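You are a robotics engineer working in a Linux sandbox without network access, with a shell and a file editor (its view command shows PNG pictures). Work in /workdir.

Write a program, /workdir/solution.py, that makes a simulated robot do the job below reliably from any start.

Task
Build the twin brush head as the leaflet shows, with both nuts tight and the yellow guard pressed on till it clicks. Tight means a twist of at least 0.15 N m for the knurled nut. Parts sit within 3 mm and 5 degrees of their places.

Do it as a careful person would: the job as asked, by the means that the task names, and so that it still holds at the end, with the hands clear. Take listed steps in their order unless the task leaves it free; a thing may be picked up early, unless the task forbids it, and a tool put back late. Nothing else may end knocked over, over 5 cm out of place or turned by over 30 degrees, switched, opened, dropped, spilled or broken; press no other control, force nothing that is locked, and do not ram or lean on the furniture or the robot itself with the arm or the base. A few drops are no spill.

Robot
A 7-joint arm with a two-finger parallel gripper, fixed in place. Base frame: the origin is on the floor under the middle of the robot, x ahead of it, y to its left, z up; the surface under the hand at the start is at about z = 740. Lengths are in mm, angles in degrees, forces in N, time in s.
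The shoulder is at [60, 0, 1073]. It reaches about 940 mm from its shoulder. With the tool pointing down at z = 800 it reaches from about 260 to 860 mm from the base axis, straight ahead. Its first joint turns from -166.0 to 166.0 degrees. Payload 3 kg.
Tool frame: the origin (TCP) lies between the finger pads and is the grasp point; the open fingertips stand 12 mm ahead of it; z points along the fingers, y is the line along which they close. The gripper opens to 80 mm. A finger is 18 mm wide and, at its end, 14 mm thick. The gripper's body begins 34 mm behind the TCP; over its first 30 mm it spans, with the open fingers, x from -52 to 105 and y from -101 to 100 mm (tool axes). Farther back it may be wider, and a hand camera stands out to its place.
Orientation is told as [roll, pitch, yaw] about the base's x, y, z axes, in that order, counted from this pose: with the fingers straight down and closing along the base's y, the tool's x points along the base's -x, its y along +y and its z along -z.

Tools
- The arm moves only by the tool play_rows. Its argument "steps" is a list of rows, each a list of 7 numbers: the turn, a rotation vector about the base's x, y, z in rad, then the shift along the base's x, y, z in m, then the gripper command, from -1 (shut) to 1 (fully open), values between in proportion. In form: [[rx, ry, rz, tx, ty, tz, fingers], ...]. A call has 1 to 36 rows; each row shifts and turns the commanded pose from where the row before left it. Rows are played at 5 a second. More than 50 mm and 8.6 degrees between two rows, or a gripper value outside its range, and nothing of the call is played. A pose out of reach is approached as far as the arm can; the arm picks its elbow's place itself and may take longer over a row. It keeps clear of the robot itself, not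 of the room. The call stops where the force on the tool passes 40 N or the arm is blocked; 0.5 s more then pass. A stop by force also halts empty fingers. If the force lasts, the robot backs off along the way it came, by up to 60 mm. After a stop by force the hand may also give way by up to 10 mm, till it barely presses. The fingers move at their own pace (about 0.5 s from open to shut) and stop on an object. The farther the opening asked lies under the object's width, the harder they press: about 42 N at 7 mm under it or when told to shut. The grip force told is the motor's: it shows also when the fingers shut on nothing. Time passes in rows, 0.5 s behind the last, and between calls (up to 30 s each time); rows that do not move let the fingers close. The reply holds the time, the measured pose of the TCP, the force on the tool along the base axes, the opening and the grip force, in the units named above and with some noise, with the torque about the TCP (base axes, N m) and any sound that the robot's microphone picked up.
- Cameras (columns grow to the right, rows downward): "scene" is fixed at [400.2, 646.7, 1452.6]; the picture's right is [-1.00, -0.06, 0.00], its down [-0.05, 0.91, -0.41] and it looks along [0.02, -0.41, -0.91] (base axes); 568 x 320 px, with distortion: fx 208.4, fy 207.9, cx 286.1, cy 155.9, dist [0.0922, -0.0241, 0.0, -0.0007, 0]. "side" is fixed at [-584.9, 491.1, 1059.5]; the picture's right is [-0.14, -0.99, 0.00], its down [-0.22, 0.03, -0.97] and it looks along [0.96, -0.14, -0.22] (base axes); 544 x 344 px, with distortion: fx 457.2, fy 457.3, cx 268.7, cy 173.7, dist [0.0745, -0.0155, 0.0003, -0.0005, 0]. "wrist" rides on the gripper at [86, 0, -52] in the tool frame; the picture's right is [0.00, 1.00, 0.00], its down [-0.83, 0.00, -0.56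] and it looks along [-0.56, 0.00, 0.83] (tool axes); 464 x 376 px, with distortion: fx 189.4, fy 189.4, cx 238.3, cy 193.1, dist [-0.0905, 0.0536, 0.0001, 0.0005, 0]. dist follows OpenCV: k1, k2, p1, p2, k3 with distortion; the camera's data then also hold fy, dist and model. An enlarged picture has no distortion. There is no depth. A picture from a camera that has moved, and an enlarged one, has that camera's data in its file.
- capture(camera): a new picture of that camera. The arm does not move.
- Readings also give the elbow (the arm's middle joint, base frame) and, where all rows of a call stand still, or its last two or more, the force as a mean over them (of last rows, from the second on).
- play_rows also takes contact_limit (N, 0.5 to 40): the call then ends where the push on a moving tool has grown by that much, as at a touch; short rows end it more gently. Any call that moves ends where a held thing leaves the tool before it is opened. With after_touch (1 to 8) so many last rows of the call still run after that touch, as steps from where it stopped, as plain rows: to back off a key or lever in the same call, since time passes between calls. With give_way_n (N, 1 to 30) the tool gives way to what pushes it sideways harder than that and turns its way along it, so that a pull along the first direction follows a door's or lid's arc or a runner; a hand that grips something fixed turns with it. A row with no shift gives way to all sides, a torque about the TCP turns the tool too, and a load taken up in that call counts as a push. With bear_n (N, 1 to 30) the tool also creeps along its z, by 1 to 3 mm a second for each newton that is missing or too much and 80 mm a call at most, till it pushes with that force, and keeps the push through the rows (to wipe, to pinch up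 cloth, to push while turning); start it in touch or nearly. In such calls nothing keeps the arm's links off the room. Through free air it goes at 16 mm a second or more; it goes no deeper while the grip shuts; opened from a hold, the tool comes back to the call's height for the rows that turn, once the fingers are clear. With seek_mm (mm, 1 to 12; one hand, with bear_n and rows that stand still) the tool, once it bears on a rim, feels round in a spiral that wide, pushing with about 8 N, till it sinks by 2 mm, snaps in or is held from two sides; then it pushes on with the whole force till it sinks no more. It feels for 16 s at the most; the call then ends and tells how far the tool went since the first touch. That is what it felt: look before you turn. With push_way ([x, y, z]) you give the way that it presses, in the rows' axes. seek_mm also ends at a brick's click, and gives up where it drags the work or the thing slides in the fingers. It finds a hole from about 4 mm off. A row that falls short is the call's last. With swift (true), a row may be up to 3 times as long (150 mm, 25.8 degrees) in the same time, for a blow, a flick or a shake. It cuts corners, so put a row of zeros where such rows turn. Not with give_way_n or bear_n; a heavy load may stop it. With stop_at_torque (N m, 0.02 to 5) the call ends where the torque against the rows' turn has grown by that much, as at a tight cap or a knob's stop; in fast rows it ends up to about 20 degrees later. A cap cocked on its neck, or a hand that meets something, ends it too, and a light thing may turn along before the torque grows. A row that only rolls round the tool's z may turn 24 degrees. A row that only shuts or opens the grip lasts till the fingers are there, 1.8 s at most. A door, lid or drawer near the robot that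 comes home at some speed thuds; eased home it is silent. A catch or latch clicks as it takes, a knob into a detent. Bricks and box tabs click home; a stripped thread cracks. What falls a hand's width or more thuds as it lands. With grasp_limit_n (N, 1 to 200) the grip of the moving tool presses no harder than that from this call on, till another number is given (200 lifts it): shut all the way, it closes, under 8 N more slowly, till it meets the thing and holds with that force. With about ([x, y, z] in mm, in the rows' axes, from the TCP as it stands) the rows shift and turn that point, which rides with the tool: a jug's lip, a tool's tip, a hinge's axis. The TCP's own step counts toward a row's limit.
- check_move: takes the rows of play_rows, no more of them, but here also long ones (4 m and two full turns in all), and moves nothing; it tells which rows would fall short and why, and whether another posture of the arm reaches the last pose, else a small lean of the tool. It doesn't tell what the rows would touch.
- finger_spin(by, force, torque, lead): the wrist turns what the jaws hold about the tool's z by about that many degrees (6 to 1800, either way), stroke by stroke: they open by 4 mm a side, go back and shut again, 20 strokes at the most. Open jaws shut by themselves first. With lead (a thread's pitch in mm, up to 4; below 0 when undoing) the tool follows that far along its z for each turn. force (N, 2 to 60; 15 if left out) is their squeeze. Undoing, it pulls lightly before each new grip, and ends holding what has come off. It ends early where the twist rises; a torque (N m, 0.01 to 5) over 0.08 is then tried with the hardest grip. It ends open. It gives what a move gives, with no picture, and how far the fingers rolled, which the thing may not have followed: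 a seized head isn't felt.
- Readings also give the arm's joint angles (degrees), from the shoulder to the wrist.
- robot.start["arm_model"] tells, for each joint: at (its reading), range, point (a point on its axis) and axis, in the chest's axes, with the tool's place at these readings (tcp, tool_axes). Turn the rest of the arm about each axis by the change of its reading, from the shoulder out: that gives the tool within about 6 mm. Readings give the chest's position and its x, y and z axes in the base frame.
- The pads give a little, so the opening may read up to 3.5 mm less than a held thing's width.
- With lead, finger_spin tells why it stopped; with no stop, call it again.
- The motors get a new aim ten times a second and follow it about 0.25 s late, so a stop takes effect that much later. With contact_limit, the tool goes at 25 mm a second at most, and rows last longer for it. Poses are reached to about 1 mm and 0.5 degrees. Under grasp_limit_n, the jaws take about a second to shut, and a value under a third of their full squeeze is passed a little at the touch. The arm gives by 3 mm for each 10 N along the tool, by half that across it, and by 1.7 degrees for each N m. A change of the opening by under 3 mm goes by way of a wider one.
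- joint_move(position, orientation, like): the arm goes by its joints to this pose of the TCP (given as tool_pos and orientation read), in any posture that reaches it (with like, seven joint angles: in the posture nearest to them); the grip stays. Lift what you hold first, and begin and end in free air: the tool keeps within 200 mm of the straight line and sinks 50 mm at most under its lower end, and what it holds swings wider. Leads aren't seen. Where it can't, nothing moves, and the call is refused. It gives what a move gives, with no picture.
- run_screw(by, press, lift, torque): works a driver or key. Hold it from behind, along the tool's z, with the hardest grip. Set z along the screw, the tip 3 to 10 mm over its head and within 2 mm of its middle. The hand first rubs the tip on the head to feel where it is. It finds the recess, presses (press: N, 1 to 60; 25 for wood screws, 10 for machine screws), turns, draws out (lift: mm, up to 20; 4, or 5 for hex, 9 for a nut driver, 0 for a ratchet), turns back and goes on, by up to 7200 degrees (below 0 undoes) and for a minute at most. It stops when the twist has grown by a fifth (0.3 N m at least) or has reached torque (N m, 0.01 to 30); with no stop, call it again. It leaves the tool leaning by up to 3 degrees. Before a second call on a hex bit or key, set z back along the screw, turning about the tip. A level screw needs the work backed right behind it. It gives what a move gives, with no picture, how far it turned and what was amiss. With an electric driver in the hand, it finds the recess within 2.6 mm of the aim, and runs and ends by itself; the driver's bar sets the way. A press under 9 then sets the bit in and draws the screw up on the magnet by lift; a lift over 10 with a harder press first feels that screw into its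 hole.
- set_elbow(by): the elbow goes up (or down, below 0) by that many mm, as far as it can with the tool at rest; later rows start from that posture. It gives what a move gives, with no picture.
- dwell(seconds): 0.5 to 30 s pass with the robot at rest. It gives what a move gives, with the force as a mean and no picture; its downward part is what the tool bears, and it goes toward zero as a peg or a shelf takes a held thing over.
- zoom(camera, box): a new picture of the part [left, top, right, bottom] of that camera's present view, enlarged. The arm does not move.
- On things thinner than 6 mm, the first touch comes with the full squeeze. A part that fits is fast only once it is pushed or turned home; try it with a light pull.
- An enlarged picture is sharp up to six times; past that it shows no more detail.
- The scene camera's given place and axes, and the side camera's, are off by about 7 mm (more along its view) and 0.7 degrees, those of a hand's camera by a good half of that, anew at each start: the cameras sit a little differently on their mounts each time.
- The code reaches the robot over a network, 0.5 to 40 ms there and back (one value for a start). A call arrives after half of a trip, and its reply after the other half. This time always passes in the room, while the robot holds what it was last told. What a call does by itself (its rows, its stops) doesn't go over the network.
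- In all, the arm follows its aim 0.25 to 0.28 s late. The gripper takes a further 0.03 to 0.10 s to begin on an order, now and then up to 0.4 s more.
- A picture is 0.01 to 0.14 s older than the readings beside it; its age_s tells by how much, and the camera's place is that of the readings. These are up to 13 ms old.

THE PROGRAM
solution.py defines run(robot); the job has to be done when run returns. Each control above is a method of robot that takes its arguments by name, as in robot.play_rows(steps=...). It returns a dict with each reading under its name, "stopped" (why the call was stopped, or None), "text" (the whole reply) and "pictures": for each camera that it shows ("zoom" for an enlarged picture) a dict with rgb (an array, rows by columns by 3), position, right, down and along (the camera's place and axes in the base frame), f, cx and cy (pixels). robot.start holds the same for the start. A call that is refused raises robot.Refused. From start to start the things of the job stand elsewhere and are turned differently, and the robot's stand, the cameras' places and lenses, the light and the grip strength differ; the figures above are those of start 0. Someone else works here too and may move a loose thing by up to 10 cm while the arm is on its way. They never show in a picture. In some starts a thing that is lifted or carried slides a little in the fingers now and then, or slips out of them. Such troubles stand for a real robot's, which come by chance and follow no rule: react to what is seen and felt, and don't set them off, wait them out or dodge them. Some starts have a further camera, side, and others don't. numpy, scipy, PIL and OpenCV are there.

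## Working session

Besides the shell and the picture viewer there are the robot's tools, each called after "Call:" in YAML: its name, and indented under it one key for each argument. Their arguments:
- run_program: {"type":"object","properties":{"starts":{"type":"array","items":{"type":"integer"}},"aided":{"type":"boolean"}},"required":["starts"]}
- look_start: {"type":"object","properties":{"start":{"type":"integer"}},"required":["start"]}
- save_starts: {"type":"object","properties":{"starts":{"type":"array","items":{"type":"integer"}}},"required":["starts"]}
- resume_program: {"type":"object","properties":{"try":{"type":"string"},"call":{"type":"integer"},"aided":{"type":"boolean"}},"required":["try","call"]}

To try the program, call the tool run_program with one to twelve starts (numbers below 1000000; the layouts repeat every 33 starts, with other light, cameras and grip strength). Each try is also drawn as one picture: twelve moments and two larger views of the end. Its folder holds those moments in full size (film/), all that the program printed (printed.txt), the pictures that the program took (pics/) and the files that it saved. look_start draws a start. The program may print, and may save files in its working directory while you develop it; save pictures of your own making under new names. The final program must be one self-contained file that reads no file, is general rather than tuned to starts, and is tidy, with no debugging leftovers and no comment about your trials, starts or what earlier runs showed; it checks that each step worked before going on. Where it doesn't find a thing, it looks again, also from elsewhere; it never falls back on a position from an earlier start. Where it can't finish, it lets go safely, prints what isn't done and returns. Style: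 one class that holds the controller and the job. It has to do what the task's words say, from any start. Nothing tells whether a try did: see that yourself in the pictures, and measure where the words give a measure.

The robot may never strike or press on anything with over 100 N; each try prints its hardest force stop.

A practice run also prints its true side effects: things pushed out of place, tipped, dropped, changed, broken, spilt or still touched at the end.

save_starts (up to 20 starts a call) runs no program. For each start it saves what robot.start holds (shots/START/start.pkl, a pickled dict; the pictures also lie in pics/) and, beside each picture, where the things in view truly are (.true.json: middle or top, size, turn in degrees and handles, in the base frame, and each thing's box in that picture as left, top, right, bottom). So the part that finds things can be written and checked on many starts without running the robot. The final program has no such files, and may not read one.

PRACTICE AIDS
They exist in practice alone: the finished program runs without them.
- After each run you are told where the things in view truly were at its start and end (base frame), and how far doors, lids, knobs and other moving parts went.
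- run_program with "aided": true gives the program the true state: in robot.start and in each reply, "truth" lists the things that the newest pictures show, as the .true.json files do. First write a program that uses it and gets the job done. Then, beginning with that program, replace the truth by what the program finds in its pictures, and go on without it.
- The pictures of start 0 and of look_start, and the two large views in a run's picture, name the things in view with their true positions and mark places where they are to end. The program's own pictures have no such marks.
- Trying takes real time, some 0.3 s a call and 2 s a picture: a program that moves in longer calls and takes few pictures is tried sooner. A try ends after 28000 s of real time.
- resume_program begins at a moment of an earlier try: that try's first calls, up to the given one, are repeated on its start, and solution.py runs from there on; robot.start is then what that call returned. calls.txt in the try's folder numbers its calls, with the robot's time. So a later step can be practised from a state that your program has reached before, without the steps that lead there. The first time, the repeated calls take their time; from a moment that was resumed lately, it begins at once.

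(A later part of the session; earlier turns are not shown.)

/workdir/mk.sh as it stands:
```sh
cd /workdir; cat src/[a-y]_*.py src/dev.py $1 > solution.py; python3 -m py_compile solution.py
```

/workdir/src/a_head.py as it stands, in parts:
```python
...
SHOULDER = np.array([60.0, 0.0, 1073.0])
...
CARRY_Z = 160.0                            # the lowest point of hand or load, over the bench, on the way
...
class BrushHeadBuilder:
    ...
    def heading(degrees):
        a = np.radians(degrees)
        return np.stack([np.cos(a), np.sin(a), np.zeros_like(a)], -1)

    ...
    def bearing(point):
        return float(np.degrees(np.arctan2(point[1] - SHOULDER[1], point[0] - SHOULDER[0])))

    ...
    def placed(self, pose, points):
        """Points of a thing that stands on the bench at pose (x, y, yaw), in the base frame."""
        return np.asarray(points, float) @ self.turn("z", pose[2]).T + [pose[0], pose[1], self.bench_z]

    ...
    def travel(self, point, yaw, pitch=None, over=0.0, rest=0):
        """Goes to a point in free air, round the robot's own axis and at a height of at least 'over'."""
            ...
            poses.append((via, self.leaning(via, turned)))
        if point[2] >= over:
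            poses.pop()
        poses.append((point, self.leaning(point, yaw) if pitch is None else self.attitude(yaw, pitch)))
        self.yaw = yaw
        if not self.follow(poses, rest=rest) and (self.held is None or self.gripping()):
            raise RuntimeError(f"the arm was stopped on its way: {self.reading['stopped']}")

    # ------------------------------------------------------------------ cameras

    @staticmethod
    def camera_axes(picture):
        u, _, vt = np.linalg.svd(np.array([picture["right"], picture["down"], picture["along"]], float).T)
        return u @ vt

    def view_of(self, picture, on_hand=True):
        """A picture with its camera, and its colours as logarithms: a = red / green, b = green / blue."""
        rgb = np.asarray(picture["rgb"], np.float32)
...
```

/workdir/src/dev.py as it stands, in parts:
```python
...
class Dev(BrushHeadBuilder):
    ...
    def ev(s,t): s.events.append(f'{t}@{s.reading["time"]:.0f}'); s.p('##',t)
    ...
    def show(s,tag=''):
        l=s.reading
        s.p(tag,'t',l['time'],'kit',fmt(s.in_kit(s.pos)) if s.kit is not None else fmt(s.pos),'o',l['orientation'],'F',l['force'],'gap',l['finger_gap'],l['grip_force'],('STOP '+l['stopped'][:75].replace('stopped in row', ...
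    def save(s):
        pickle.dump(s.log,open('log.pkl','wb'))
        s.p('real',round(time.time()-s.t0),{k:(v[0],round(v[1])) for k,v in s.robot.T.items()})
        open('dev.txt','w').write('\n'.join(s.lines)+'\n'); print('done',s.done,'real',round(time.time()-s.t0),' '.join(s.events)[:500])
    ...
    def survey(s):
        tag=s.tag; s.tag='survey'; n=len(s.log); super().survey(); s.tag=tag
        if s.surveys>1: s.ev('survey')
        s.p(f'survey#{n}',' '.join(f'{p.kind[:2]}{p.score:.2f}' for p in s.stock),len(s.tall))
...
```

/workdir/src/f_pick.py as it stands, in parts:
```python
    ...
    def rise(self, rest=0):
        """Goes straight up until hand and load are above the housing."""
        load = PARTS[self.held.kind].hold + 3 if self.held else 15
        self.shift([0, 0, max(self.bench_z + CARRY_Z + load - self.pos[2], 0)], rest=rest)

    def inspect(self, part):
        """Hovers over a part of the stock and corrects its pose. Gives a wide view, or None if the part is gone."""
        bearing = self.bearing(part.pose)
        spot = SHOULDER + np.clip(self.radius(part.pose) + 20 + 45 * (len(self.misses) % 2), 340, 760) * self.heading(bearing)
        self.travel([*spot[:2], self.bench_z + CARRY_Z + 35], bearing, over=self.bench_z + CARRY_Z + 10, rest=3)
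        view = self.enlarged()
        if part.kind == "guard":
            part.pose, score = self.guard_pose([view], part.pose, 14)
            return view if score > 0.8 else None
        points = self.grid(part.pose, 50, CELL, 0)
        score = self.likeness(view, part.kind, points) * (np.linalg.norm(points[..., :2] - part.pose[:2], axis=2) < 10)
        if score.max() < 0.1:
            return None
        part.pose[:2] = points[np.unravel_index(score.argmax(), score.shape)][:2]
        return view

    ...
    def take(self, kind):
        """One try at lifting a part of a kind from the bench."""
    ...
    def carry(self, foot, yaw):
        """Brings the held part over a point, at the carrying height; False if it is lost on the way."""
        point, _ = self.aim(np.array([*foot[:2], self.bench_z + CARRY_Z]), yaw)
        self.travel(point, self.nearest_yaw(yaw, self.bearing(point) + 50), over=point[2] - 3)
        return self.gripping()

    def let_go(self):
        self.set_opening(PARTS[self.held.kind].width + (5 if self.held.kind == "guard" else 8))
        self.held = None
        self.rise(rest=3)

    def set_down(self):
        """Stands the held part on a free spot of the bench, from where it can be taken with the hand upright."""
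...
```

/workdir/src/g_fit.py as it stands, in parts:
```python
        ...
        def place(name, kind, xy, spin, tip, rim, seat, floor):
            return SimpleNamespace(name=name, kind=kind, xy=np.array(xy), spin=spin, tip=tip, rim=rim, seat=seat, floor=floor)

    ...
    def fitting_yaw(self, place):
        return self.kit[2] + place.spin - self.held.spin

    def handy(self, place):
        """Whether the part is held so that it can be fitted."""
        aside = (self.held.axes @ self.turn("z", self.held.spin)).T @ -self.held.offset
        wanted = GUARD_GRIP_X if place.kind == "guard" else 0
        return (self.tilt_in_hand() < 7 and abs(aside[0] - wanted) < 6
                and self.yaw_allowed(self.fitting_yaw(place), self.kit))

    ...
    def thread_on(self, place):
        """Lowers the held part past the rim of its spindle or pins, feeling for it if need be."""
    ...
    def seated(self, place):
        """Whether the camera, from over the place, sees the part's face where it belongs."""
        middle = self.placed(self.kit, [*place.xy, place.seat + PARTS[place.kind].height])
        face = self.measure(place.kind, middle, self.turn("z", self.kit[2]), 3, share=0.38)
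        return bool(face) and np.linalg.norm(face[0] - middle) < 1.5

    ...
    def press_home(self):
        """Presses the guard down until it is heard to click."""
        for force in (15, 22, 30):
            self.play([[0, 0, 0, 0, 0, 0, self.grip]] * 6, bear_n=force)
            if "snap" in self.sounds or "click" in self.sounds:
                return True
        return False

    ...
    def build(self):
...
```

```bash
cd /workdir && cat src/g_fit.py src/dev.py; cat tmp/off.py
```

```text
    # ------------------------------------------------------------------ fitting

    def places(self):
        """The job in the leaflet's order.

        Each place has the part's yaw in the kit and these heights: the tip of the spindle or pin, the rim that the
        bore must pass, the part's foot when it is seated, and the lowest TCP at which the hand clears the rest.
        """
        def place(name, kind, xy, spin, tip, rim, seat, floor):
            return SimpleNamespace(name=name, kind=kind, xy=np.array(xy), spin=spin, tip=tip, rim=rim, seat=seat, floor=floor)

        sides = ("left", "right")
        return ([place(f"the {kind} of layer {level + 1} on the {side}", kind, xy, 180,
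                       STUD_Z, HEX_Z, WASHER_Z + level * WHEEL.height, 109)
                 for level, pair in enumerate(LAYERS) for kind, xy, side in zip(pair, SPINDLES, sides)]
                + [place(f"the {side} nut", "nut", xy, 180, STUD_Z, STUD_Z, STACK_Z, 145) for xy, side in zip(SPINDLES, sides)]
                + [place(f"the {side} roller", "roller", xy, 90, ROLLER_PIN_Z, ROLLER_PIN_Z, DECK_Z, 103)
                   for xy, side in zip(ROLLER_PINS, sides)]
                + [place("the guard", "guard", GUARD_PINS.mean(0), 0, GUARD_PIN_Z, GUARD_PIN_Z, DECK_Z, 128)])

    def fitting_yaw(self, place):
        return self.kit[2] + place.spin - self.held.spin

    def handy(self, place):
        """Whether the part is held so that it can be fitted."""
        aside = (self.held.axes @ self.turn("z", self.held.spin)).T @ -self.held.offset
        wanted = GUARD_GRIP_X if place.kind == "guard" else 0
        return (self.tilt_in_hand() < 7 and abs(aside[0] - wanted) < 6
                and self.yaw_allowed(self.fitting_yaw(place), self.kit))

    def over_place(self, place, height, nudge=(0, 0, 0)):
        """The tool's pose that holds the part's foot at a height over its place, nudged along tool x, y and in yaw."""
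        yaw = self.fitting_yaw(place) + nudge[2]
        point, axes = self.aim(self.placed(self.kit, [*place.xy, height]) + self.attitude(yaw) @ [*nudge[:2], 0], yaw)
        point[2] = max(point[2], self.bench_z + place.floor)
        return point, axes

    def thread_on(self, place):
        """Lowers the held part past the rim of its spindle or pins, feeling for it if need be."""
        hexagon, limit = PARTS[place.kind].hexagon, 8 if place.kind == "nut" else 16
        depth = {"nut": place.rim - 5, "guard": place.seat - 2}.get(place.kind, place.seat + 1)
        for x, y, turn in ((0, 0, 0), (0, 0, 0), (1.5, 0, 0), (-1.5, 0, 0), (0, 1.3, 6), (0, -1.3, -6),
                           (3, 0, 0), (-3, 0, 0), (0, 0, 15), (0, 0, -15), (0, 0, 30)):
            nudge = (x, y, turn * hexagon)
            self.follow([self.over_place(place, place.tip + 7, nudge)], step=30, rest=3)
            if not (self.check_hold() and self.handy(place)):
                return False
            self.follow([self.over_place(place, place.tip + 4, nudge)], rest=1)
            if self.follow([self.over_place(place, place.rim + 2, nudge)], step=3, rest=1, contact_limit=limit):
                self.follow([self.over_place(place, place.rim - 5, nudge)], step=1.3, contact_limit=limit)
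            if not self.gripping():
                return False
            if self.foot_height() < place.rim - 2.4:
                if place.kind != "nut":
                    self.follow([self.over_place(place, depth)], step=1.5 if place.kind == "guard" else 5, contact_limit=limit)
                return True
            self.shift([0, 0, place.tip + 7 - self.foot_height()], step=10)
        return False

    def seated(self, place):
        """Whether the camera, from over the place, sees the part's face where it belongs."""
        middle = self.placed(self.kit, [*place.xy, place.seat + PARTS[place.kind].height])
        face = self.measure(place.kind, middle, self.turn("z", self.kit[2]), 3, share=0.38)
        return bool(face) and np.linalg.norm(face[0] - middle) < 1.5

    def tighten(self, place):
        """Runs the nut that the hand holds on its stud down until it is tight."""
        if np.linalg.norm(self.held.offset[:2]) > 1.2 or self.tilt_in_hand() > 1.5:
            height = self.foot_height() + PARTS["nut"].hold
            self.set_opening(PARTS["nut"].width + 12)
            self.follow([(self.placed(self.kit, [*place.xy, height]), self.attitude(self.yaw))], step=2, rest=2)
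        for _ in range(7):
            self.reading = self.robot.finger_spin(by=1800, force=15, torque=NUT_TORQUE, lead=THREAD_PITCH)
            self.yaw = self.nearest_yaw(self.reading["orientation"][2], self.bearing(self.pos) + 45)
            if self.reading["stopped"]:
                return "torque" in self.reading["stopped"]
        return False

    def press_home(self):
        """Presses the guard down until it is heard to click."""
        for force in (15, 22, 30):
            self.play([[0, 0, 0, 0, 0, 0, self.grip]] * 6, bear_n=force)
            if "snap" in self.sounds or "click" in self.sounds:
                return True
        return False

    def fit(self, place):
        for _ in range(10):
            if not self.take(place.kind):
                continue
            self.sounds = ""
            if self.handy(place) and self.carry(self.placed(self.kit, [*place.xy, 0]), self.fitting_yaw(place)) and self.thread_on(place):
                fast = self.tighten(place) if place.kind == "nut" else self.press_home() if place.kind == "guard" else True
                self.let_go()
                if fast and self.seated(place):
                    return
                raise RuntimeError(f"{place.name} is not seated")
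            elif self.gripping():
                self.rise()
                self.set_down()
            else:
                self.let_go()
                self.survey()
        raise RuntimeError(f"{place.name} could not be fitted")

    def build(self):
        places = self.places()
        try:
            self.find_housing()
            self.calibrate()
            self.survey()
            while places:
                self.fit(places[0])
                places.pop(0)
        except (RuntimeError, self.robot.Refused) as error:
            print(f"Stopped: {error}. Not done: {', '.join(place.name for place in places)}.")


import pickle, time, os
def fmt(x):
    if isinstance(x,np.ndarray): return str(np.round(x,1).tolist())
    if isinstance(x,float): return f'{x:.2f}'
    return str(x)
class Timed:
    def __init__(s,r): s._r=r; s.T={}
    def __getattr__(s,k):
        f=getattr(s._r,k)
        if k in('start','Refused'): return f
        def g(*a,**kw):
            t=time.time(); r=f(*a,**kw); e=s.T.setdefault(k,[0,0]); e[0]+=1; e[1]+=time.time()-t; return r
        return g
class Dev(BrushHeadBuilder):
    def __init__(s, robot):
        s.log=[]; s.tag=''; s.last_pic=None; s.lines=[]; s.events=[]; s.t0=time.time(); s.done=0
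        super().__init__(Timed(robot))
    def p(s,*a): s.lines.append(' '.join(map(str,a)))
    def ev(s,t): s.events.append(f'{t}@{s.reading["time"]:.0f}'); s.p('##',t)
    def view_of(s, picture, on_hand=True):
        s.last_pic=picture
        return super().view_of(picture,on_hand)
    def enlarged(s,*a,**k):
        v=super().enlarged(*a,**k)
        s.log.append(dict(pic=s.last_pic,tag=s.tag,reading={k:v for k,v in s.reading.items() if k not in('pictures','text','arm_model')},kit=s.kit,err=s.mount_error.copy(),cast=s.cast,bench_z=s.bench_z))
        return v
    def show(s,tag=''):
        l=s.reading
        s.p(tag,'t',l['time'],'kit',fmt(s.in_kit(s.pos)) if s.kit is not None else fmt(s.pos),'o',l['orientation'],'F',l['force'],'gap',l['finger_gap'],l['grip_force'],('STOP '+l['stopped'][:75].replace('stopped in row','r').replace('the force on the tool','F')[:60]) if l['stopped'] else '')
    def save(s):
        pickle.dump(s.log,open('log.pkl','wb'))
        s.p('real',round(time.time()-s.t0),{k:(v[0],round(v[1])) for k,v in s.robot.T.items()})
        open('dev.txt','w').write('\n'.join(s.lines)+'\n'); print('done',s.done,'real',round(time.time()-s.t0),' '.join(s.events)[:500])
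    def play(s,rows,**o):
        r=super().play(rows,**o)
        if not r: s.show('   stop')
        if not r and 'as much as' not in s.reading['stopped']: s.ev('STOP:'+s.reading['stopped'].split(':')[-1][:30])
        if 'heard' in s.reading: s.ev('heard:'+str(s.reading['heard']))
        return r
    def survey(s):
        tag=s.tag; s.tag='survey'; n=len(s.log); super().survey(); s.tag=tag
        if s.surveys>1: s.ev('survey')
        s.p(f'survey#{n}',' '.join(f'{p.kind[:2]}{p.score:.2f}' for p in s.stock),len(s.tall))
    def fit_housing(s,views):
        q=super().fit_housing(views); s.p('cal',fmt(s.kit),fmt(s.bench_z),fmt(s.mount_error),fmt(q)); return q
    def fit_face(s,view,kind,middle,axes,reach,slack):
        m,A,q=super().fit_face(view,kind,middle,axes,reach,slack)
        s.log[-1].update(fit=(kind,middle,axes,reach,slack),got=(m,A,q),held=s.held is not None)
        d=(m-middle)@axes; rot=Rotation.from_matrix(axes.T@A).as_euler('xyz',degrees=True)
        s.p(f'  fit#{len(s.log)-1}',kind,'hand' if s.held else 'seat' if reach==3 else 'bench',f'q{q:.2f}','d',fmt(d),'rot',fmt(rot),'gap',s.reading['finger_gap'])
        if s.held and (np.linalg.norm(d)>2.5 or np.hypot(*rot[:2])>2.5 or q<.5): s.ev(f'slid:{kind[:3]}')
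        return m,A,q
    def inspect(s,part):
        r=super().inspect(part)
        if r is None: s.p('inspect miss',f'#{len(s.log)-1}',part.kind,fmt(part.pose),fmt(float(part.score))); s.ev('gone:'+part.kind[:3])
        return r
    def grasp(s,part,yaw,along):
        s.p('grasp',part.kind,fmt(part.pose),'r',round(s.radius(part.pose)),'turn',round(yaw-s.bearing(part.pose)),'along',along,'t',s.reading['time'])
        r=super().grasp(part,yaw,along)
        if not r: s.show('  GRASP FAILED'); s.ev('nograsp:'+part.kind[:3])
        return r
    def set_down(s):
        s.ev('setdown:'+s.held.kind[:3]); super().set_down()
    def let_go(s):
        s.show('  release'); s.p('   foot',fmt(s.foot_height()),'elbow J3',s.reading['joint angles'][2]); super().let_go()
    def fit(s,place):
        s.p('==',place.name); super().fit(place); s.done+=1
    def tighten(s,place):
        s.show('  tighten'); r=super().tighten(place); s.p('  ',r,s.reading.get('fingers rolled'),s.reading['joint angles']); return r
import sys,pickle,re,glob,json
sys.path.insert(0,'tmp')
from geo import tile
import numpy as np, cv2
def load(path='solution.py'):
    ns={}; exec(compile(open(path).read(),path,'exec'),ns); return ns
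def source():
    ns={}; exec(compile(''.join(open(f).read() for f in sorted(glob.glob('src/[a-y]_*.py'))),'src','exec'),ns); return ns
class Fake:
    def __init__(s,n): s.start=pickle.load(open(f'shots/{n}/start.pkl','rb'))
def builder(ns,run,n=0):
    L=pickle.load(open(f'{run}/log.pkl','rb'))
    b=ns['BrushHeadBuilder'](Fake(n)); b.kit=L[-1]['kit']; b.cast=L[-1]['cast']; b.mount_error=L[-1]['err']; b.bench_z=L[-1]['bench_z']
    return b,L
def truth(n):
    T={}
    for f in glob.glob(f'shots/{n}/pics/*.true.json'):
        for t in json.load(open(f))['things']: T[tuple(t['centre'])]=t
    return list(T.values())
def u8(x): return np.clip(np.nan_to_num(x),0,255).astype(np.uint8)
```

Call:
run_program:
  starts: [0,4]

```text
start 0: the program ran to its end; ended at 888 s after 386 calls; force stops 0; side effects: none; picture: runs/015_start0/film.png
truly, at the start (base frame, mm): steel wire wheel middle [23.0, 580.0, 747.0], turned -136.0 degrees; spacer collar middle [429.0, 182.0, 747.0], turned -4.0 degrees; steel wire wheel middle [224.0, 395.0, 747.0], turned 24.0 degrees; spacer collar middle [348.0, 198.0, 747.0], turned -101.0 degrees; brass wire wheel middle [115.0, 681.0, 747.0], turned -138.0 degrees; spacer collar middle [438.0, 250.0, 747.0], turned -146.0 degrees; brass wire wheel middle [185.0, 632.0, 747.0], turned -20.0 degrees; spacer collar middle [343.0, 293.0, 747.0], turned -55.0 degrees; red nylon wheel middle [248.0, 730.0, 747.0], turned -158.0 degrees; spacer collar middle [345.0, 641.0, 747.0], turned -31.0 degrees; red nylon wheel middle [87.0, 519.0, 747.0], turned -81.0 degrees; spacer collar middle [488.0, 527.0, 747.0], turned -72.0 degrees; guide roller middle [539.0, 152.0, 760.0], turned -11.0 degrees; guide roller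 middle [295.0, 268.0, 760.0], turned -34.0 degrees; knurled nut middle [648.0, 341.0, 750.0], turned 88.0 degrees; knurled nut middle [215.0, 500.0, 750.0], turned 135.0 degrees
truly, at the end (base frame, mm): steel wire wheel middle [329.0, 526.0, 790.0], turned -165.0 degrees; spacer collar middle [364.0, 492.0, 790.0], turned 76.0 degrees; steel wire wheel middle [364.0, 491.0, 804.0], turned 15.0 degrees; spacer collar middle [364.0, 491.0, 818.0], turned 15.0 degrees; brass wire wheel middle [364.0, 492.0, 832.0], turned -105.0 degrees; spacer collar middle [329.0, 526.0, 860.0], turned -105.0 degrees; brass wire wheel middle [329.0, 526.0, 818.0], turned 15.0 degrees; spacer collar middle [329.0, 526.0, 832.0], turned 15.0 degrees; red nylon wheel middle [364.0, 491.0, 860.0], turned -166.0 degrees; spacer collar middle [329.0, 526.0, 804.0], turned 75.0 degrees; red nylon wheel middle [329.0, 526.0, 846.0], turned -105.0 degrees; guide roller middle [298.0, 484.0, 800.0], turned -50.0 degrees; guide roller middle [322.0, 460.0, 800.0], turned -73.0 degrees; knurled nut middle [364.0, 492.0, 878.0], turned 49.0 degrees; knurled nut middle [329.0, 526.0, 878.0], turned -122.0 degrees; yellow guard middle [371.0, 533.0, 828.0], turned -45.0 degrees
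done 17 real 1592 heard:snap@883

start 4: the program ran to its end; ended at 1001 s after 659 calls; force stops 0; side effects: none; picture: runs/015_start4/film.png
truly, at the start (base frame, mm): steel wire wheel middle [327.0, 591.0, 747.0], turned -19.0 degrees; spacer collar middle [490.0, 78.0, 747.0], turned -127.0 degrees; steel wire wheel middle [354.0, 472.0, 747.0], turned 179.0 degrees; spacer collar middle [535.0, 145.0, 747.0], turned 138.0 degrees; brass wire wheel middle [443.0, 584.0, 747.0], turned -74.0 degrees; spacer collar middle [405.0, -1.0, 747.0], turned -134.0 degrees; brass wire wheel middle [634.0, 627.0, 747.0], turned -151.0 degrees; spacer collar middle [311.0, -21.0, 747.0], turned 115.0 degrees; red nylon wheel middle [630.0, 528.0, 747.0], turned 174.0 degrees; spacer collar middle [401.0, 365.0, 747.0], turned -49.0 degrees; red nylon wheel middle [623.0, 437.0, 747.0], turned 86.0 degrees; spacer collar middle [601.0, -2.0, 747.0], turned 129.0 degrees; guide roller middle [305.0, 202.0, 760.0], turned 53.0 degrees; guide roller middle [376.0, 76.0, 760.0], turned 58.0 degrees; knurled nut middle [424.0, 201.0, 750.0], turned -96.0 degrees; knurled nut middle [741.0, -78.0, 750.0], turned 106.0 degrees
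truly, at the end (base frame, mm): steel wire wheel middle [505.0, 340.0, 790.0], turned -30.0 degrees; spacer collar middle [505.0, 291.0, 818.0], turned -90.0 degrees; steel wire wheel middle [505.0, 291.0, 804.0], turned -150.0 degrees; spacer collar middle [529.0, 142.0, 747.0], turned 140.0 degrees; brass wire wheel middle [505.0, 339.0, 818.0], turned -90.0 degrees; spacer collar middle [505.0, 340.0, 804.0], turned -90.0 degrees; brass wire wheel middle [505.0, 291.0, 832.0], turned -150.0 degrees; spacer collar middle [657.0, -18.0, 752.0], turned 107.0 degrees; red nylon wheel middle [630.0, 528.0, 747.0], turned 174.0 degrees; spacer collar middle [505.0, 291.0, 790.0], turned 30.0 degrees; red nylon wheel middle [505.0, 339.0, 846.0], turned 150.0 degrees; spacer collar middle [505.0, 340.0, 832.0], turned 90.0 degrees; guide roller middle [305.0, 202.0, 760.0], turned 53.0 degrees; guide roller middle [376.0, 76.0, 760.0], turned 58.0 degrees; knurled nut middle [424.0, 201.0, 750.0], turned -96.0 degrees; knurled nut middle [741.0, -78.0, 750.0], turned 106.0 degrees
Stopped: the collar of layer 5 on the right could not be fitted. Not done: the collar of layer 5 on the right, the collar of layer 6 on the left, the red wheel of layer 6 on the right, the left nut, the right nut, the left roller, the right roller, the guard.
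done 9 real 1506 setdown:col@235 nograsp:col@294 survey@327 gone:bra@370 survey@406 setdown:bra@439 heard:thud@520 nograsp:gua@521 survey@556 nograsp:col@575 survey@607 nograsp:col@625 survey@665 survey@710 survey@753 nograsp:col@772 survey@806 survey@853 survey@904 survey@949 nograsp:col@969 survey@1001
```

```bash
cd /workdir && cat runs/015_start0/dev.txt | cut -c1-200 | tail -45
```

```text
   foot 114.46 elbow J3 4.3
  fit#72 red wheel seat q0.86 d [0.2, -0.3, 0.0] rot [0.0, 0.0, 0.1] gap 64.7
== the left nut
grasp nut [216.5, 499.7, 0.0] r 524 turn -40 along 0.0 t 418.6
  fit#74 nut bench q0.90 d [-0.6, 1.2, -0.0] rot [-0.0, -0.0, 0.0] gap 39.7
  fit#75 nut hand q0.80 d [-0.1, 0.0, -0.0] rot [0.0, -0.8, -0.0] gap 23.0
   stop t 436.7 kit [-25.7, -0.2, 154.8] o [0.0, 0.7, 135.0] F [0.5, 0.0, 0.2] gap 23.0 41.8 STOP r 5: F changed by as much as was asked; th
  tighten t 436.7 kit [-25.7, -0.2, 154.8] o [0.0, 0.7, 135.0] F [0.5, 0.0, 0.2] gap 23.0 41.8 STOP r 5: F changed by as much as was asked; th
   True 272.0 [79.7, 22.7, -17.4, 117.7, 10.9, 41.4, 51.8]
  release t 613.7 kit [-24.2, 0.6, 149.2] o [-0.1, 0.7, 3.5] F [-0.4, 1.5, 0.8] gap 36.8 0.0 STOP the twist at the wrist rose to the torque asked for
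   foot 129.47 elbow J3 -17.4
  fit#76 nut seat q0.72 d [0.8, 0.7, 0.2] rot [0.1, -0.1, -0.0] gap 31.6
== the right nut
grasp nut [648.5, 339.7, 0.0] r 680 turn 145 along 0.0 t 619.3
  fit#78 nut bench q0.89 d [-0.1, -1.4, -0.0] rot [-0.0, -0.0, -0.0] gap 39.7
  fit#79 nut hand q0.77 d [0.1, 0.0, -0.1] rot [-0.0, 0.5, -0.0] gap 22.7
   stop t 638.8 kit [24.9, -0.3, 156.0] o [-0.2, -0.8, 135.1] F [-0.6, 0.7, 1.1] gap 22.8 42.6 STOP r 6: F changed by as much as was asked; th
  tighten t 638.8 kit [24.9, -0.3, 156.0] o [-0.2, -0.8, 135.1] F [-0.6, 0.7, 1.1] gap 22.8 42.6 STOP r 6: F changed by as much as was asked; th
   True 194.0 [55.8, 19.2, 2.3, 122.6, 0.6, 36.6, -28.4]
  release t 809.6 kit [24.4, -0.6, 149.1] o [0.2, -1.9, 85.9] F [-1.0, -0.1, 0.2] gap 36.8 0.1 STOP the twist at the wrist rose to the torque asked for
   foot 128.57 elbow J3 2.3
  fit#80 nut seat q0.82 d [-0.3, 0.3, 0.2] rot [0.1, 0.1, 0.0] gap 31.8
== the left roller
grasp roller [538.5, 151.7, 0.0] r 502 turn 65 along 0.0 t 815.2
  fit#82 roller bench q0.92 d [0.5, -1.3, 0.0] rot [0.0, -0.0, 0.0] gap 37.7
  fit#83 roller hand q0.96 d [0.8, -0.4, 0.4] rot [-0.6, -0.2, -0.0] gap 20.7
  release t 834.3 kit [-17.6, -54.0, 103.7] o [0.7, -0.2, 45.4] F [3.7, 0.9, 0.1] gap 20.7 41.8 
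   foot 64.45 elbow J3 2.5
  fit#84 roller seat q0.95 d [0.1, 0.3, 0.1] rot [0.0, -0.0, -0.0] gap 29.8
== the right roller
grasp roller [294.5, 267.7, 0.0] r 356 turn 35 along 0.0 t 839.1
  fit#86 roller bench q0.99 d [0.0, -1.0, 0.1] rot [0.0, -0.0, -0.0] gap 37.7
  fit#87 roller hand q0.96 d [0.2, -0.7, 0.0] rot [0.3, -0.2, 0.0] gap 21.0
  release t 856.8 kit [16.1, -51.5, 103.3] o [0.0, -0.2, 45.3] F [1.4, -1.3, 0.5] gap 21.0 41.9 
   foot 64.86 elbow J3 -4.2
  fit#88 roller seat q0.94 d [-0.1, 0.0, 0.1] rot [0.1, -0.0, 0.0] gap 30.0
== the guard
grasp guard [556.5, 382.7, 209.0] r 627 turn -9 along -8.0 t 862.0
  fit#90 guard bench q0.90 d [-0.6, -0.1, -0.1] rot [0.0, -0.2, 0.4] gap 19.0
  fit#91 guard hand q0.67 d [0.3, 0.2, 0.1] rot [-0.2, 0.1, 0.2] gap 2.8
## heard:snap
  release t 884.3 kit [-7.9, 37.1, 135.2] o [-0.3, 0.1, 134.8] F [-0.2, 2.1, 14.2] gap 2.8 42.5 
   foot 40.17 elbow J3 5.8
  fit#92 guard seat q0.66 d [0.4, 0.2, 0.0] rot [-0.0, 0.1, -0.0] gap 7.2
real 1592 {'play_rows': (287, 675), 'zoom': (93, 124), 'finger_spin': (6, 762)}
```

View /workdir/runs/015_start0/film.png

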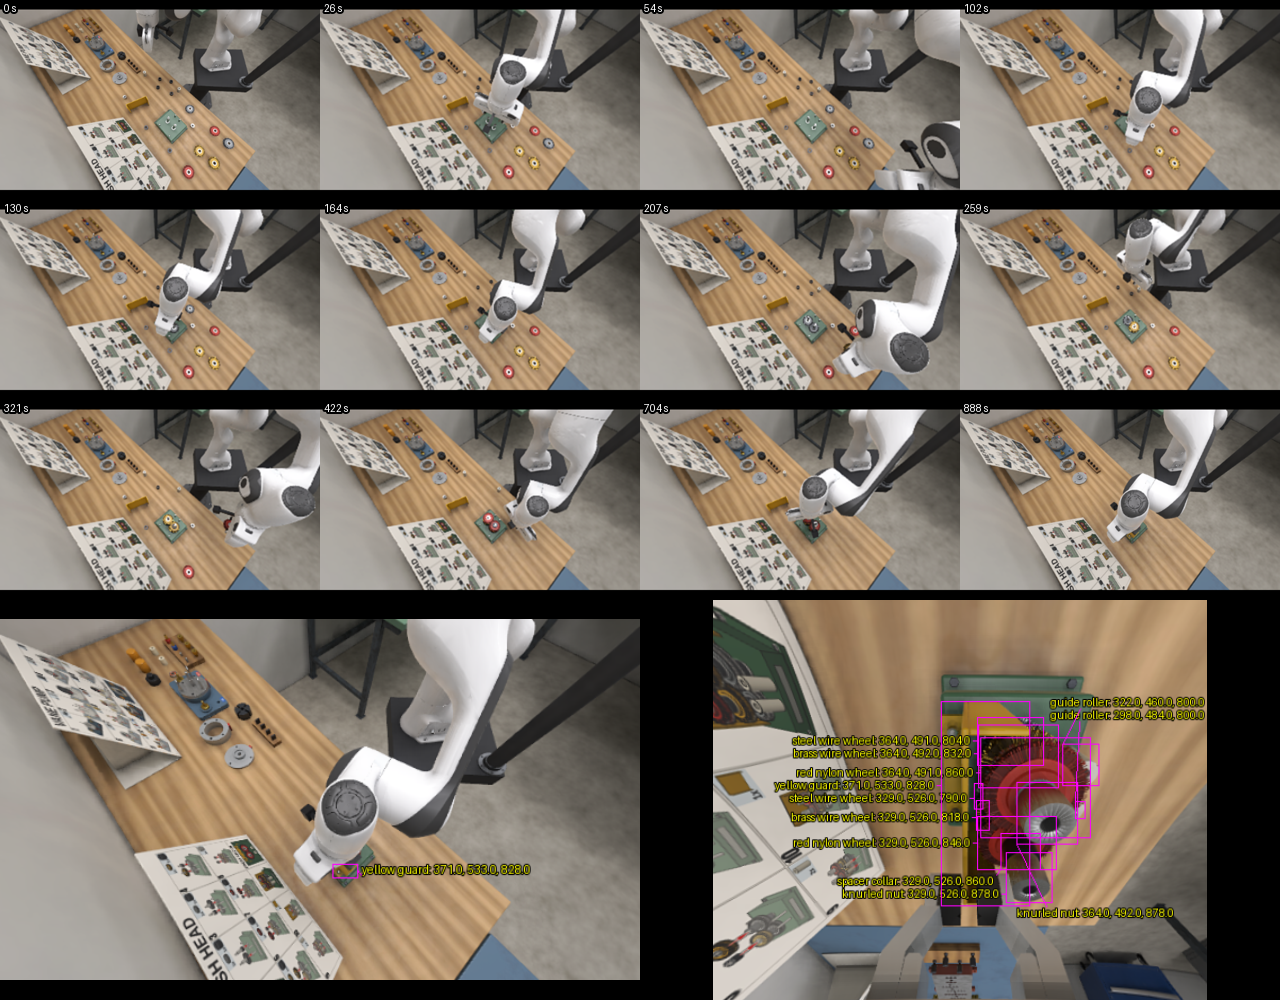

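```bash
cd /workdir && cat runs/015_start4/dev.txt | cut -c1-220
```

```text
cal [505.0, 314.6, 270.1] 740.95 [-2.5, 0.5, -4.2, -0.2, -0.1, 0.3] 0.73
survey#8 nu1.00 st1.00 ro0.99 st0.99 ro0.98 co0.98 co0.98 co0.97 co0.96 br0.94 co0.90 co0.89 nu0.89 re0.75 re0.58 br0.37 gu1.00 2534
== the steel wheel of layer 1 on the left
grasp steel wheel [326.0, 588.5, 0.0] r 646 turn 45 along 0.0 t 89.5
  fit#24 steel wheel bench q1.00 d [1.4, -1.5, -0.2] rot [-0.0, 0.2, -9.9] gap 73.0
  fit#25 steel wheel hand q1.00 d [0.6, 0.2, -0.1] rot [0.2, 0.1, -10.2] gap 56.9
  release t 109.9 kit [-24.9, 0.1, 108.9] o [-0.2, -0.1, 100.0] F [-0.1, 0.2, -0.4] gap 56.9 21.8 
   foot 93.22 elbow J3 21.1
  fit#26 steel wheel seat q0.65 d [-0.0, -0.3, -0.1] rot [0.0, -0.0, 0.1] gap 64.9
== the collar of layer 1 on the right
grasp collar [402.0, 364.5, 0.0] r 500 turn -40 along 0.0 t 115.4
  fit#28 collar bench q0.99 d [-0.7, -0.2, -0.0] rot [-0.0, 0.0, 4.2] gap 39.7
  fit#29 collar hand q0.95 d [-0.6, 0.2, 0.1] rot [-0.1, 0.3, 4.2] gap 23.1
  release t 136.0 kit [24.2, -0.0, 109.3] o [-0.1, -0.1, 86.2] F [0.4, 0.0, -0.8] gap 23.1 22.1 
   foot 91.74 elbow J3 18.8
  fit#30 collar seat q0.57 d [-0.3, -0.1, 0.0] rot [0.0, 0.0, -1.0] gap 32.1
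== the collar of layer 2 on the left
grasp collar [404.0, -3.5, 0.0] r 344 turn 45 along 0.0 t 142.2
  fit#32 collar bench q1.00 d [1.7, 0.5, -0.1] rot [-0.0, 0.1, 1.9] gap 40.1
  fit#33 collar hand q0.98 d [0.8, 0.3, -0.2] rot [0.1, 0.1, 2.3] gap 23.4
  release t 162.6 kit [-23.3, 0.3, 107.4] o [0.1, -0.2, 87.8] F [-1.6, 2.6, 0.4] gap 23.4 22.0 
   foot 92.11 elbow J3 13.9
  fit#34 collar seat q0.58 d [-0.4, 0.0, 0.0] rot [-0.0, -0.0, 0.5] gap 32.4
== the steel wheel of layer 2 on the right
grasp steel wheel [354.0, 470.5, 0.0] r 555 turn 0 along 0.0 t 167.6
  fit#36 steel wheel bench q0.88 d [1.1, 0.9, -0.2] rot [-0.0, 0.1, 1.2] gap 72.3
  fit#37 steel wheel hand q1.00 d [0.7, 0.2, -1.3] rot [0.1, -0.0, 6.1] gap 57.3
  release t 187.1 kit [24.6, 0.1, 110.0] o [-0.4, -0.3, 84.3] F [-1.7, 6.8, 0.8] gap 57.3 21.2 
   foot 93.38 elbow J3 13.3
  fit#38 steel wheel seat q0.53 d [-0.5, -0.1, -0.1] rot [-0.0, -0.0, -0.2] gap 65.1
== the brass wheel of layer 3 on the left
grasp brass wheel [444.0, 582.5, 0.0] r 698 turn 45 along 0.0 t 193.5
  fit#40 brass wheel bench q1.00 d [1.9, 0.8, -0.2] rot [0.0, 0.1, 4.6] gap 73.2
  fit#41 brass wheel hand q1.00 d [-0.0, -0.1, 0.0] rot [0.3, -0.1, 4.8] gap 57.3
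  release t 214.0 kit [-26.1, 0.2, 108.9] o [-0.2, -0.1, 85.2] F [-0.4, 0.1, -0.5] gap 57.3 22.1 
   foot 93.66 elbow J3 17.8
  fit#42 brass wheel seat q0.60 d [-0.0, -0.4, -0.1] rot [-0.0, -0.0, 0.0] gap 65.4
== the collar of layer 3 on the right
grasp collar [310.0, -21.5, 0.0] r 251 turn 190 along 0.0 t 220.4
  fit#44 collar bench q1.00 d [-0.9, -0.1, -0.2] rot [-0.0, 0.1, -10.3] gap 40.5
## setdown:col
   stop t 243.7 kit [324.7, 179.3, 16.0] o [0.1, -14.0, -170.7] F [-0.2, 0.5, 0.0] gap 22.6 21.9 STOP r 6: F changed by as much as was asked; th
  release t 243.7 kit [324.7, 179.3, 16.0] o [0.1, -14.0, -170.7] F [-0.2, 0.5, 0.0] gap 22.6 21.9 STOP r 6: F changed by as much as was asked; th
   foot -0.04 elbow J3 -24.3
grasp collar [490.0, 76.5, 0.0] r 437 turn 40 along 0.0 t 252.7
  fit#46 collar bench q0.99 d [0.4, 0.3, -0.1] rot [-0.0, 0.1, 3.3] gap 39.8
  fit#47 collar hand q0.98 d [0.6, -0.0, -0.2] rot [0.1, -0.1, 3.7] gap 23.5
  release t 274.7 kit [24.8, -0.0, 109.9] o [-0.1, 0.2, 86.6] F [-1.6, 2.7, 1.0] gap 23.5 22.1 
   foot 94.66 elbow J3 -43.9
  fit#48 collar seat q0.62 d [-0.3, -0.3, 0.0] rot [-0.0, -0.0, -0.5] gap 32.5
== the collar of layer 4 on the left
grasp collar [686.0, -11.5, 179.1] r 626 turn 80 along 0.0 t 280.9
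  fit#50 collar bench q1.00 d [0.9, 0.8, -0.1] rot [-0.0, 0.1, -22.1] gap 40.1
  GRASP FAILED t 293.8 kit [326.9, 181.5, 179.0] o [-0.3, -0.1, 79.2] F [0.3, 0.2, 0.3] gap 40.1 0.1 
## nograsp:col
## survey
survey#51 nu1.00 ro0.98 co0.98 ro0.93 nu0.92 co0.91 re0.73 re0.49 br0.24 gu0.99 2516
grasp collar [600.0, -1.5, 0.0] r 540 turn 120 along 0.0 t 342.5
  fit#67 collar bench q0.99 d [-1.0, -0.6, -0.2] rot [0.0, 0.1, 9.1] gap 40.1
  fit#68 collar hand q0.94 d [0.4, -0.2, -0.2] rot [-0.1, 0.0, 9.8] gap 22.9
  release t 365.2 kit [-25.4, 0.5, 109.2] o [-0.1, -0.1, 80.4] F [0.0, -0.7, 0.1] gap 22.9 22.6 
   foot 94.35 elbow J3 -100.4
  fit#69 collar seat q0.65 d [-0.4, 0.0, -0.0] rot [0.0, -0.0, 0.4] gap 32.1
== the brass wheel of layer 4 on the right
inspect miss #70 brass wheel [632.0, 624.5, 0.0] 0.24
## gone:bra
## survey
survey#71 nu1.00 ro1.00 ro0.99 co0.95 nu0.82 re0.72 re0.54 br0.42 gu0.99 1527
grasp brass wheel [634.0, 626.5, 0.0] r 850 turn 180 along 0.0 t 423.9
  fit#87 brass wheel bench q1.00 d [0.0, -0.2, -0.2] rot [-0.0, 0.1, -18.6] gap 72.7
## setdown:bra
   stop t 446.2 kit [-247.3, -52.9, 14.0] o [-0.2, 23.2, -124.5] F [0.2, -1.1, 1.4] gap 57.1 22.0 STOP r 5: F changed by as much as was asked; th
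  release t 446.2 kit [-247.3, -52.9, 14.0] o [-0.2, 23.2, -124.5] F [0.2, -1.1, 1.4] gap 57.1 22.0 STOP r 5: F changed by as much as was asked; th
   foot -0.09 elbow J3 -0.4
grasp brass wheel [452.0, 560.5, 216.9] r 684 turn 45 along 0.0 t 455.4
  fit#89 brass wheel bench q1.00 d [1.2, -0.2, -0.2] rot [-0.0, 0.1, -3.4] gap 73.2
  fit#90 brass wheel hand q1.00 d [0.1, 0.1, -0.1] rot [0.1, -0.0, -3.6] gap 57.4
  release t 475.9 kit [25.1, -0.2, 108.1] o [-0.1, -0.3, 93.8] F [0.7, 4.2, 0.2] gap 57.4 22.0 
   foot 92.23 elbow J3 -35.8
  fit#91 brass wheel seat q0.66 d [-0.2, -0.4, -0.1] rot [-0.0, -0.0, -0.1] gap 65.3
== the red wheel of layer 5 on the left
grasp red wheel [624.0, 436.5, 0.0] r 713 turn -35 along 0.0 t 481.6
  fit#93 red wheel bench q1.00 d [-0.5, 0.5, -0.1] rot [-0.0, 0.0, 23.7] gap 73.2
  fit#94 red wheel hand q1.00 d [-0.4, 0.1, 0.1] rot [-0.3, 0.1, 23.7] gap 56.7
  release t 501.8 kit [-24.1, 0.0, 113.5] o [0.5, 0.2, 66.4] F [-0.4, 2.9, -0.7] gap 56.7 21.6 
   foot 98.94 elbow J3 -38.8
  fit#95 red wheel seat q0.78 d [0.2, 0.0, 0.0] rot [0.0, 0.0, 0.3] gap 64.7
== the collar of layer 5 on the right
grasp guard [598.0, 123.5, 86.0] r 552 turn 73 along -8.0 t 508.9
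  fit#98 guard bench q1.00 d [-0.3, 0.0, -0.2] rot [-0.0, 0.2, 1.4] gap 19.2
## heard:thud
  GRASP FAILED t 521.4 kit [200.2, 103.0, 257.2] o [0.1, -0.1, 87.4] F [-0.4, -0.3, -0.9] gap 19.0 0.0 
## nograsp:gua
## survey
survey#99 nu1.00 ro0.99 ro0.98 nu0.93 re0.48 co0.22 gu0.91 2336
grasp collar [654.0, -23.5, 0.0] r 595 turn 85 along 0.0 t 568.7
  fit#115 collar bench q0.29 d [0.5, -1.7, 0.0] rot [0.0, -0.0, 16.3] gap 40.2
  GRASP FAILED t 575.1 kit [336.9, 147.5, 174.1] o [0.0, -0.1, 82.7] F [0.3, -0.1, -0.6] gap 40.2 0.0 
## nograsp:col
## survey
survey#116 ro1.00 ro0.99 nu0.99 nu0.80 re0.49 co0.22 2318
grasp collar [652.0, -21.5, 0.0] r 592 turn 15 along 0.0 t 620.5
  fit#132 collar bench q0.33 d [-4.7, 1.8, -0.0] rot [-0.0, 0.0, 16.2] gap 40.2
  GRASP FAILED t 625.0 kit [335.4, 145.9, 175.3] o [0.1, -0.1, 13.0] F [-0.3, -0.4, 0.1] gap 40.2 0.1 
## nograsp:col
## survey
survey#133 nu1.00 ro0.99 ro0.97 nu0.86 re0.58 1799
## survey
survey#148 nu1.00 ro0.99 ro0.96 nu0.94 re0.48 gu0.93 2715
## survey
survey#163 nu1.00 ro1.00 ro0.99 nu0.81 re0.52 co0.21 3177
grasp collar [654.0, -23.5, 0.0] r 595 turn 70 along 0.0 t 765.8
  fit#179 collar bench q0.22 d [2.5, -1.3, -0.0] rot [-0.0, -0.0, -28.9] gap 40.2
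  GRASP FAILED t 771.9 kit [339.1, 149.1, 176.9] o [-0.2, 0.1, 67.8] F [0.7, -0.4, 0.0] gap 40.2 0.0 
## nograsp:col
## survey
survey#180 nu1.00 ro0.99 ro0.95 nu0.88 re0.46 st0.22 2106
## survey
survey#195 nu1.00 ro0.99 ro0.94 nu0.80 re0.53 3024
## survey
survey#210 nu1.00 ro0.99 ro0.98 nu0.87 re0.57 2298
## survey
survey#225 nu1.00 ro1.00 ro0.99 nu0.92 re0.48 co0.21 gu0.92 2695
grasp collar [652.0, -19.5, 0.0] r 592 turn 15 along 0.0 t 964.0
  fit#241 collar bench q0.40 d [-5.2, -0.3, -0.0] rot [-0.0, -0.0, 14.2] gap 40.2
  GRASP FAILED t 968.6 kit [335.0, 147.2, 174.4] o [0.0, -0.1, 13.0] F [0.3, 0.1, 0.2] gap 40.2 0.0 
## nograsp:col
## survey
survey#242 nu1.00 ro1.00 ro0.99 nu0.79 re0.45 co0.23 2001
real 1506 {'play_rows': (402, 998), 'zoom': (257, 335)}
```

View /workdir/runs/015_start4/film.png

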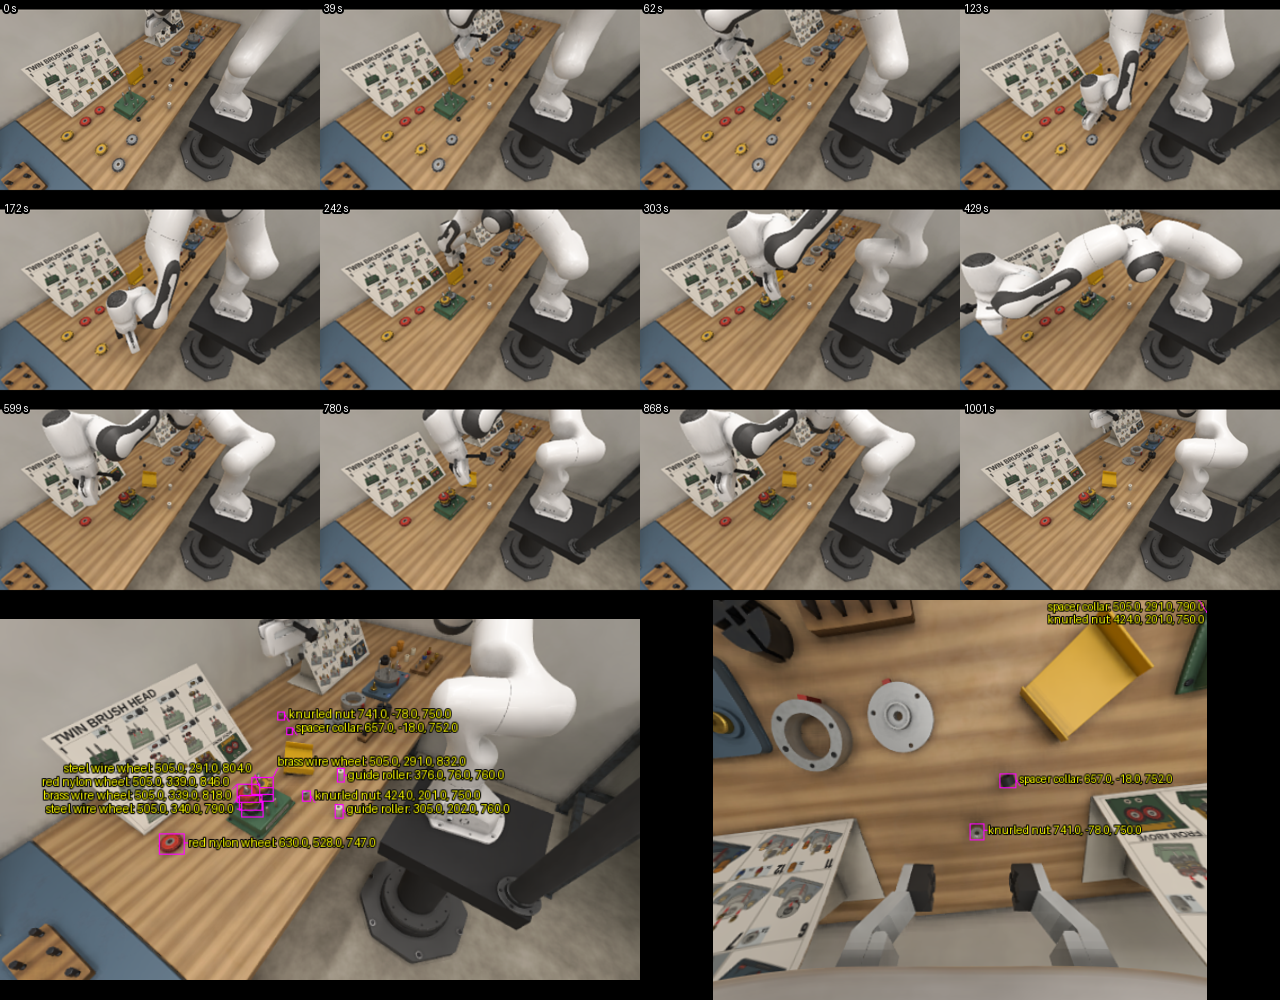

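```bash
cd /workdir && ls runs/015_start4 runs/015_start4/film; grep -n "" runs/015_start4/calls.txt | awk -F: '{print $0}' | sed -n '165,185p;325,345p' | cut -c1-260; cat tmp/fits.py; nproc; free -g
```

```text
runs/015_start4:
calls.txt
dev.txt
film
film.png
log.pkl
pics
printed.txt
solution.py

runs/015_start4/film:
00_0s.png
01_39s.png
02_62s.png
03_123s.png
04_172s.png
05_242s.png
06_303s.png
07_429s.png
08_599s.png
09_780s.png
10_868s.png
11_1001s.png
165:165 261.8 s play_rows
166:166 263.4 s play_rows
167:167 265.9 s play_rows
168:168 268.0 s play_rows
169:169 268.0 s zoom
170:170 269.4 s play_rows
171:171 271.3 s play_rows
172:172 273.0 s play_rows
173:173 274.7 s play_rows
174:174 275.9 s play_rows
175:175 277.4 s play_rows
176:176 277.4 s zoom
177:177 280.9 s play_rows
178:178 280.9 s zoom
179:179 283.7 s play_rows
180:180 285.8 s play_rows
181:181 285.9 s zoom
182:182 287.2 s play_rows
183:183 289.5 s play_rows
184:184 290.6 s play_rows
185:185 292.0 s play_rows
325:325 508.9 s play_rows
326:326 508.9 s zoom
327:327 511.6 s play_rows
328:328 513.1 s play_rows
329:329 513.1 s zoom
330:330 514.5 s play_rows
331:331 516.9 s play_rows
332:332 518.0 s play_rows
333:333 519.5 s play_rows
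334:334 520.6 s play_rows
335:335 521.4 s play_rows
336:336 525.5 s play_rows
337:337 525.5 s zoom
338:338 527.6 s play_rows
339:339 527.7 s zoom
340:340 530.2 s play_rows
341:341 530.2 s zoom
342:342 533.2 s play_rows
343:343 533.2 s zoom
344:344 536.3 s play_rows
345:345 536.4 s zoom
import sys,time; sys.path.insert(0,'tmp')
from off import *
# fits.py run cols idx...   (refits with the present source)
ns=source(); np.set_printoptions(suppress=True,linewidth=200,precision=2)
b,L=builder(ns,sys.argv[1]); ims=[]
for i in map(int,sys.argv[3:]):
    l=L[i]; b.reading=l['reading']; v=b.view_of(l['pic'])
    im=u8((v.rgb/255)**.7*255)
    if 'fit' in l:
        kind,c,A0,reach,sl=l['fit']
        m,A,q=b.fit_face(v,kind,c,A0,reach,sl)
        print(i,kind,f'q{q:.2f}',(m-c)@A0,ns['Rotation'].from_matrix(A0.T@A).as_euler('xyz',degrees=True))
        for u in b.project(v,m+b.outline(kind)[0]@A.T): cv2.circle(im,tuple(np.rint(u).astype(int)),1,(255,0,255),-1)
    cv2.putText(im,str(i),(3,14),0,.5,(0,255,0),1); ims.append(im)
tile(ims,int(sys.argv[2]),'tmp/v.png')
2
               total        used        free      shared  buff/cache   available
Mem:               3           0           3           0           0           3
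Swap:              0           0           0
```

```bash
cd /workdir && df -h . | tail -1 && du -sh runs/* | tail -5 && python3 - <<'E'
import re
p='src/f_pick.py'; s=open(p).read()
s=s.replace('''        self.travel([*spot[:2], self.bench_z + CARRY_Z + 35], bearing, over=self.bench_z + CARRY_Z + 10, rest=3)
''','''        self.travel([*spot[:2], self.bench_z + CARRY_Z + 35], bearing, over=self.bench_z + CARRY_Z + 10, rest=3)
        self.lift_elbow()
''')
open(p,'w').write(s)
p='src/a_head.py'; s=open(p).read()
s=s.replace('''    # ------------------------------------------------------------------ cameras
''','''    def lift_elbow(self):
        """Brings the elbow back up if it has swung aside."""
        if abs((np.array(self.reading["elbow"]) - SHOULDER) @ self.heading(self.bearing(self.pos) + 90)) > 40:
            self.reading = self.robot.set_elbow(by=300)

    # ------------------------------------------------------------------ cameras
''')
open(p,'w').write(s)
E
cat > tmp/stat.py <<'E'
class Stat(Dev):
    def lift_elbow(s):
        j=s.reading['joint angles'][2]; t=s.reading['time']; super().lift_elbow()
        if s.reading['time']!=t: s.p('elbow',j,'->',s.reading['joint angles'][2],round(s.reading['time']-t,1),s.reading['stopped'],s.reading['text'][:100])
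    def gripping(s):
        r=super().gripping()
        if not r: s.show('  NOT GRIPPING '+s.held.kind); s.p(s.reading['text'][:300].replace('\n',' | ')); s.ev('lost:'+s.held.kind[:3])
        return r
    def tighten(s,place): return True
    def fit(s,place):
        s.p('==',place.name)
        for _ in range(3):
            if not any(p.kind==place.kind and p.score>.3 for p in s.stock) and _>0: break
            if not s.take(place.kind): continue
            s.sounds=''
            if s.handy(place) and s.carry(s.placed(s.kit,[*place.xy,0]),s.fitting_yaw(place)) and s.thread_on(place):
                fast=s.press_home() if place.kind=='guard' else True
                s.let_go()
                if place.kind!='nut' and not(fast and s.seated(place)): s.ev('unseated:'+place.kind[:3])
                s.done+=1; return
            elif s.gripping(): s.rise(); s.set_down()
            else: s.let_go(); s.survey()
        s.ev('skip:'+place.kind[:3])
def run(robot):
    b=Stat(robot)
    try: b.build()
    finally: b.save()
E
sh mk.sh tmp/stat.py
```

```text
/dev/vda        252G  2.3G   79G   3% /
32M	runs/014_start2
32M	runs/014_start5
31M	runs/014_start7
73M	runs/015_start0
192M	runs/015_start4
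```

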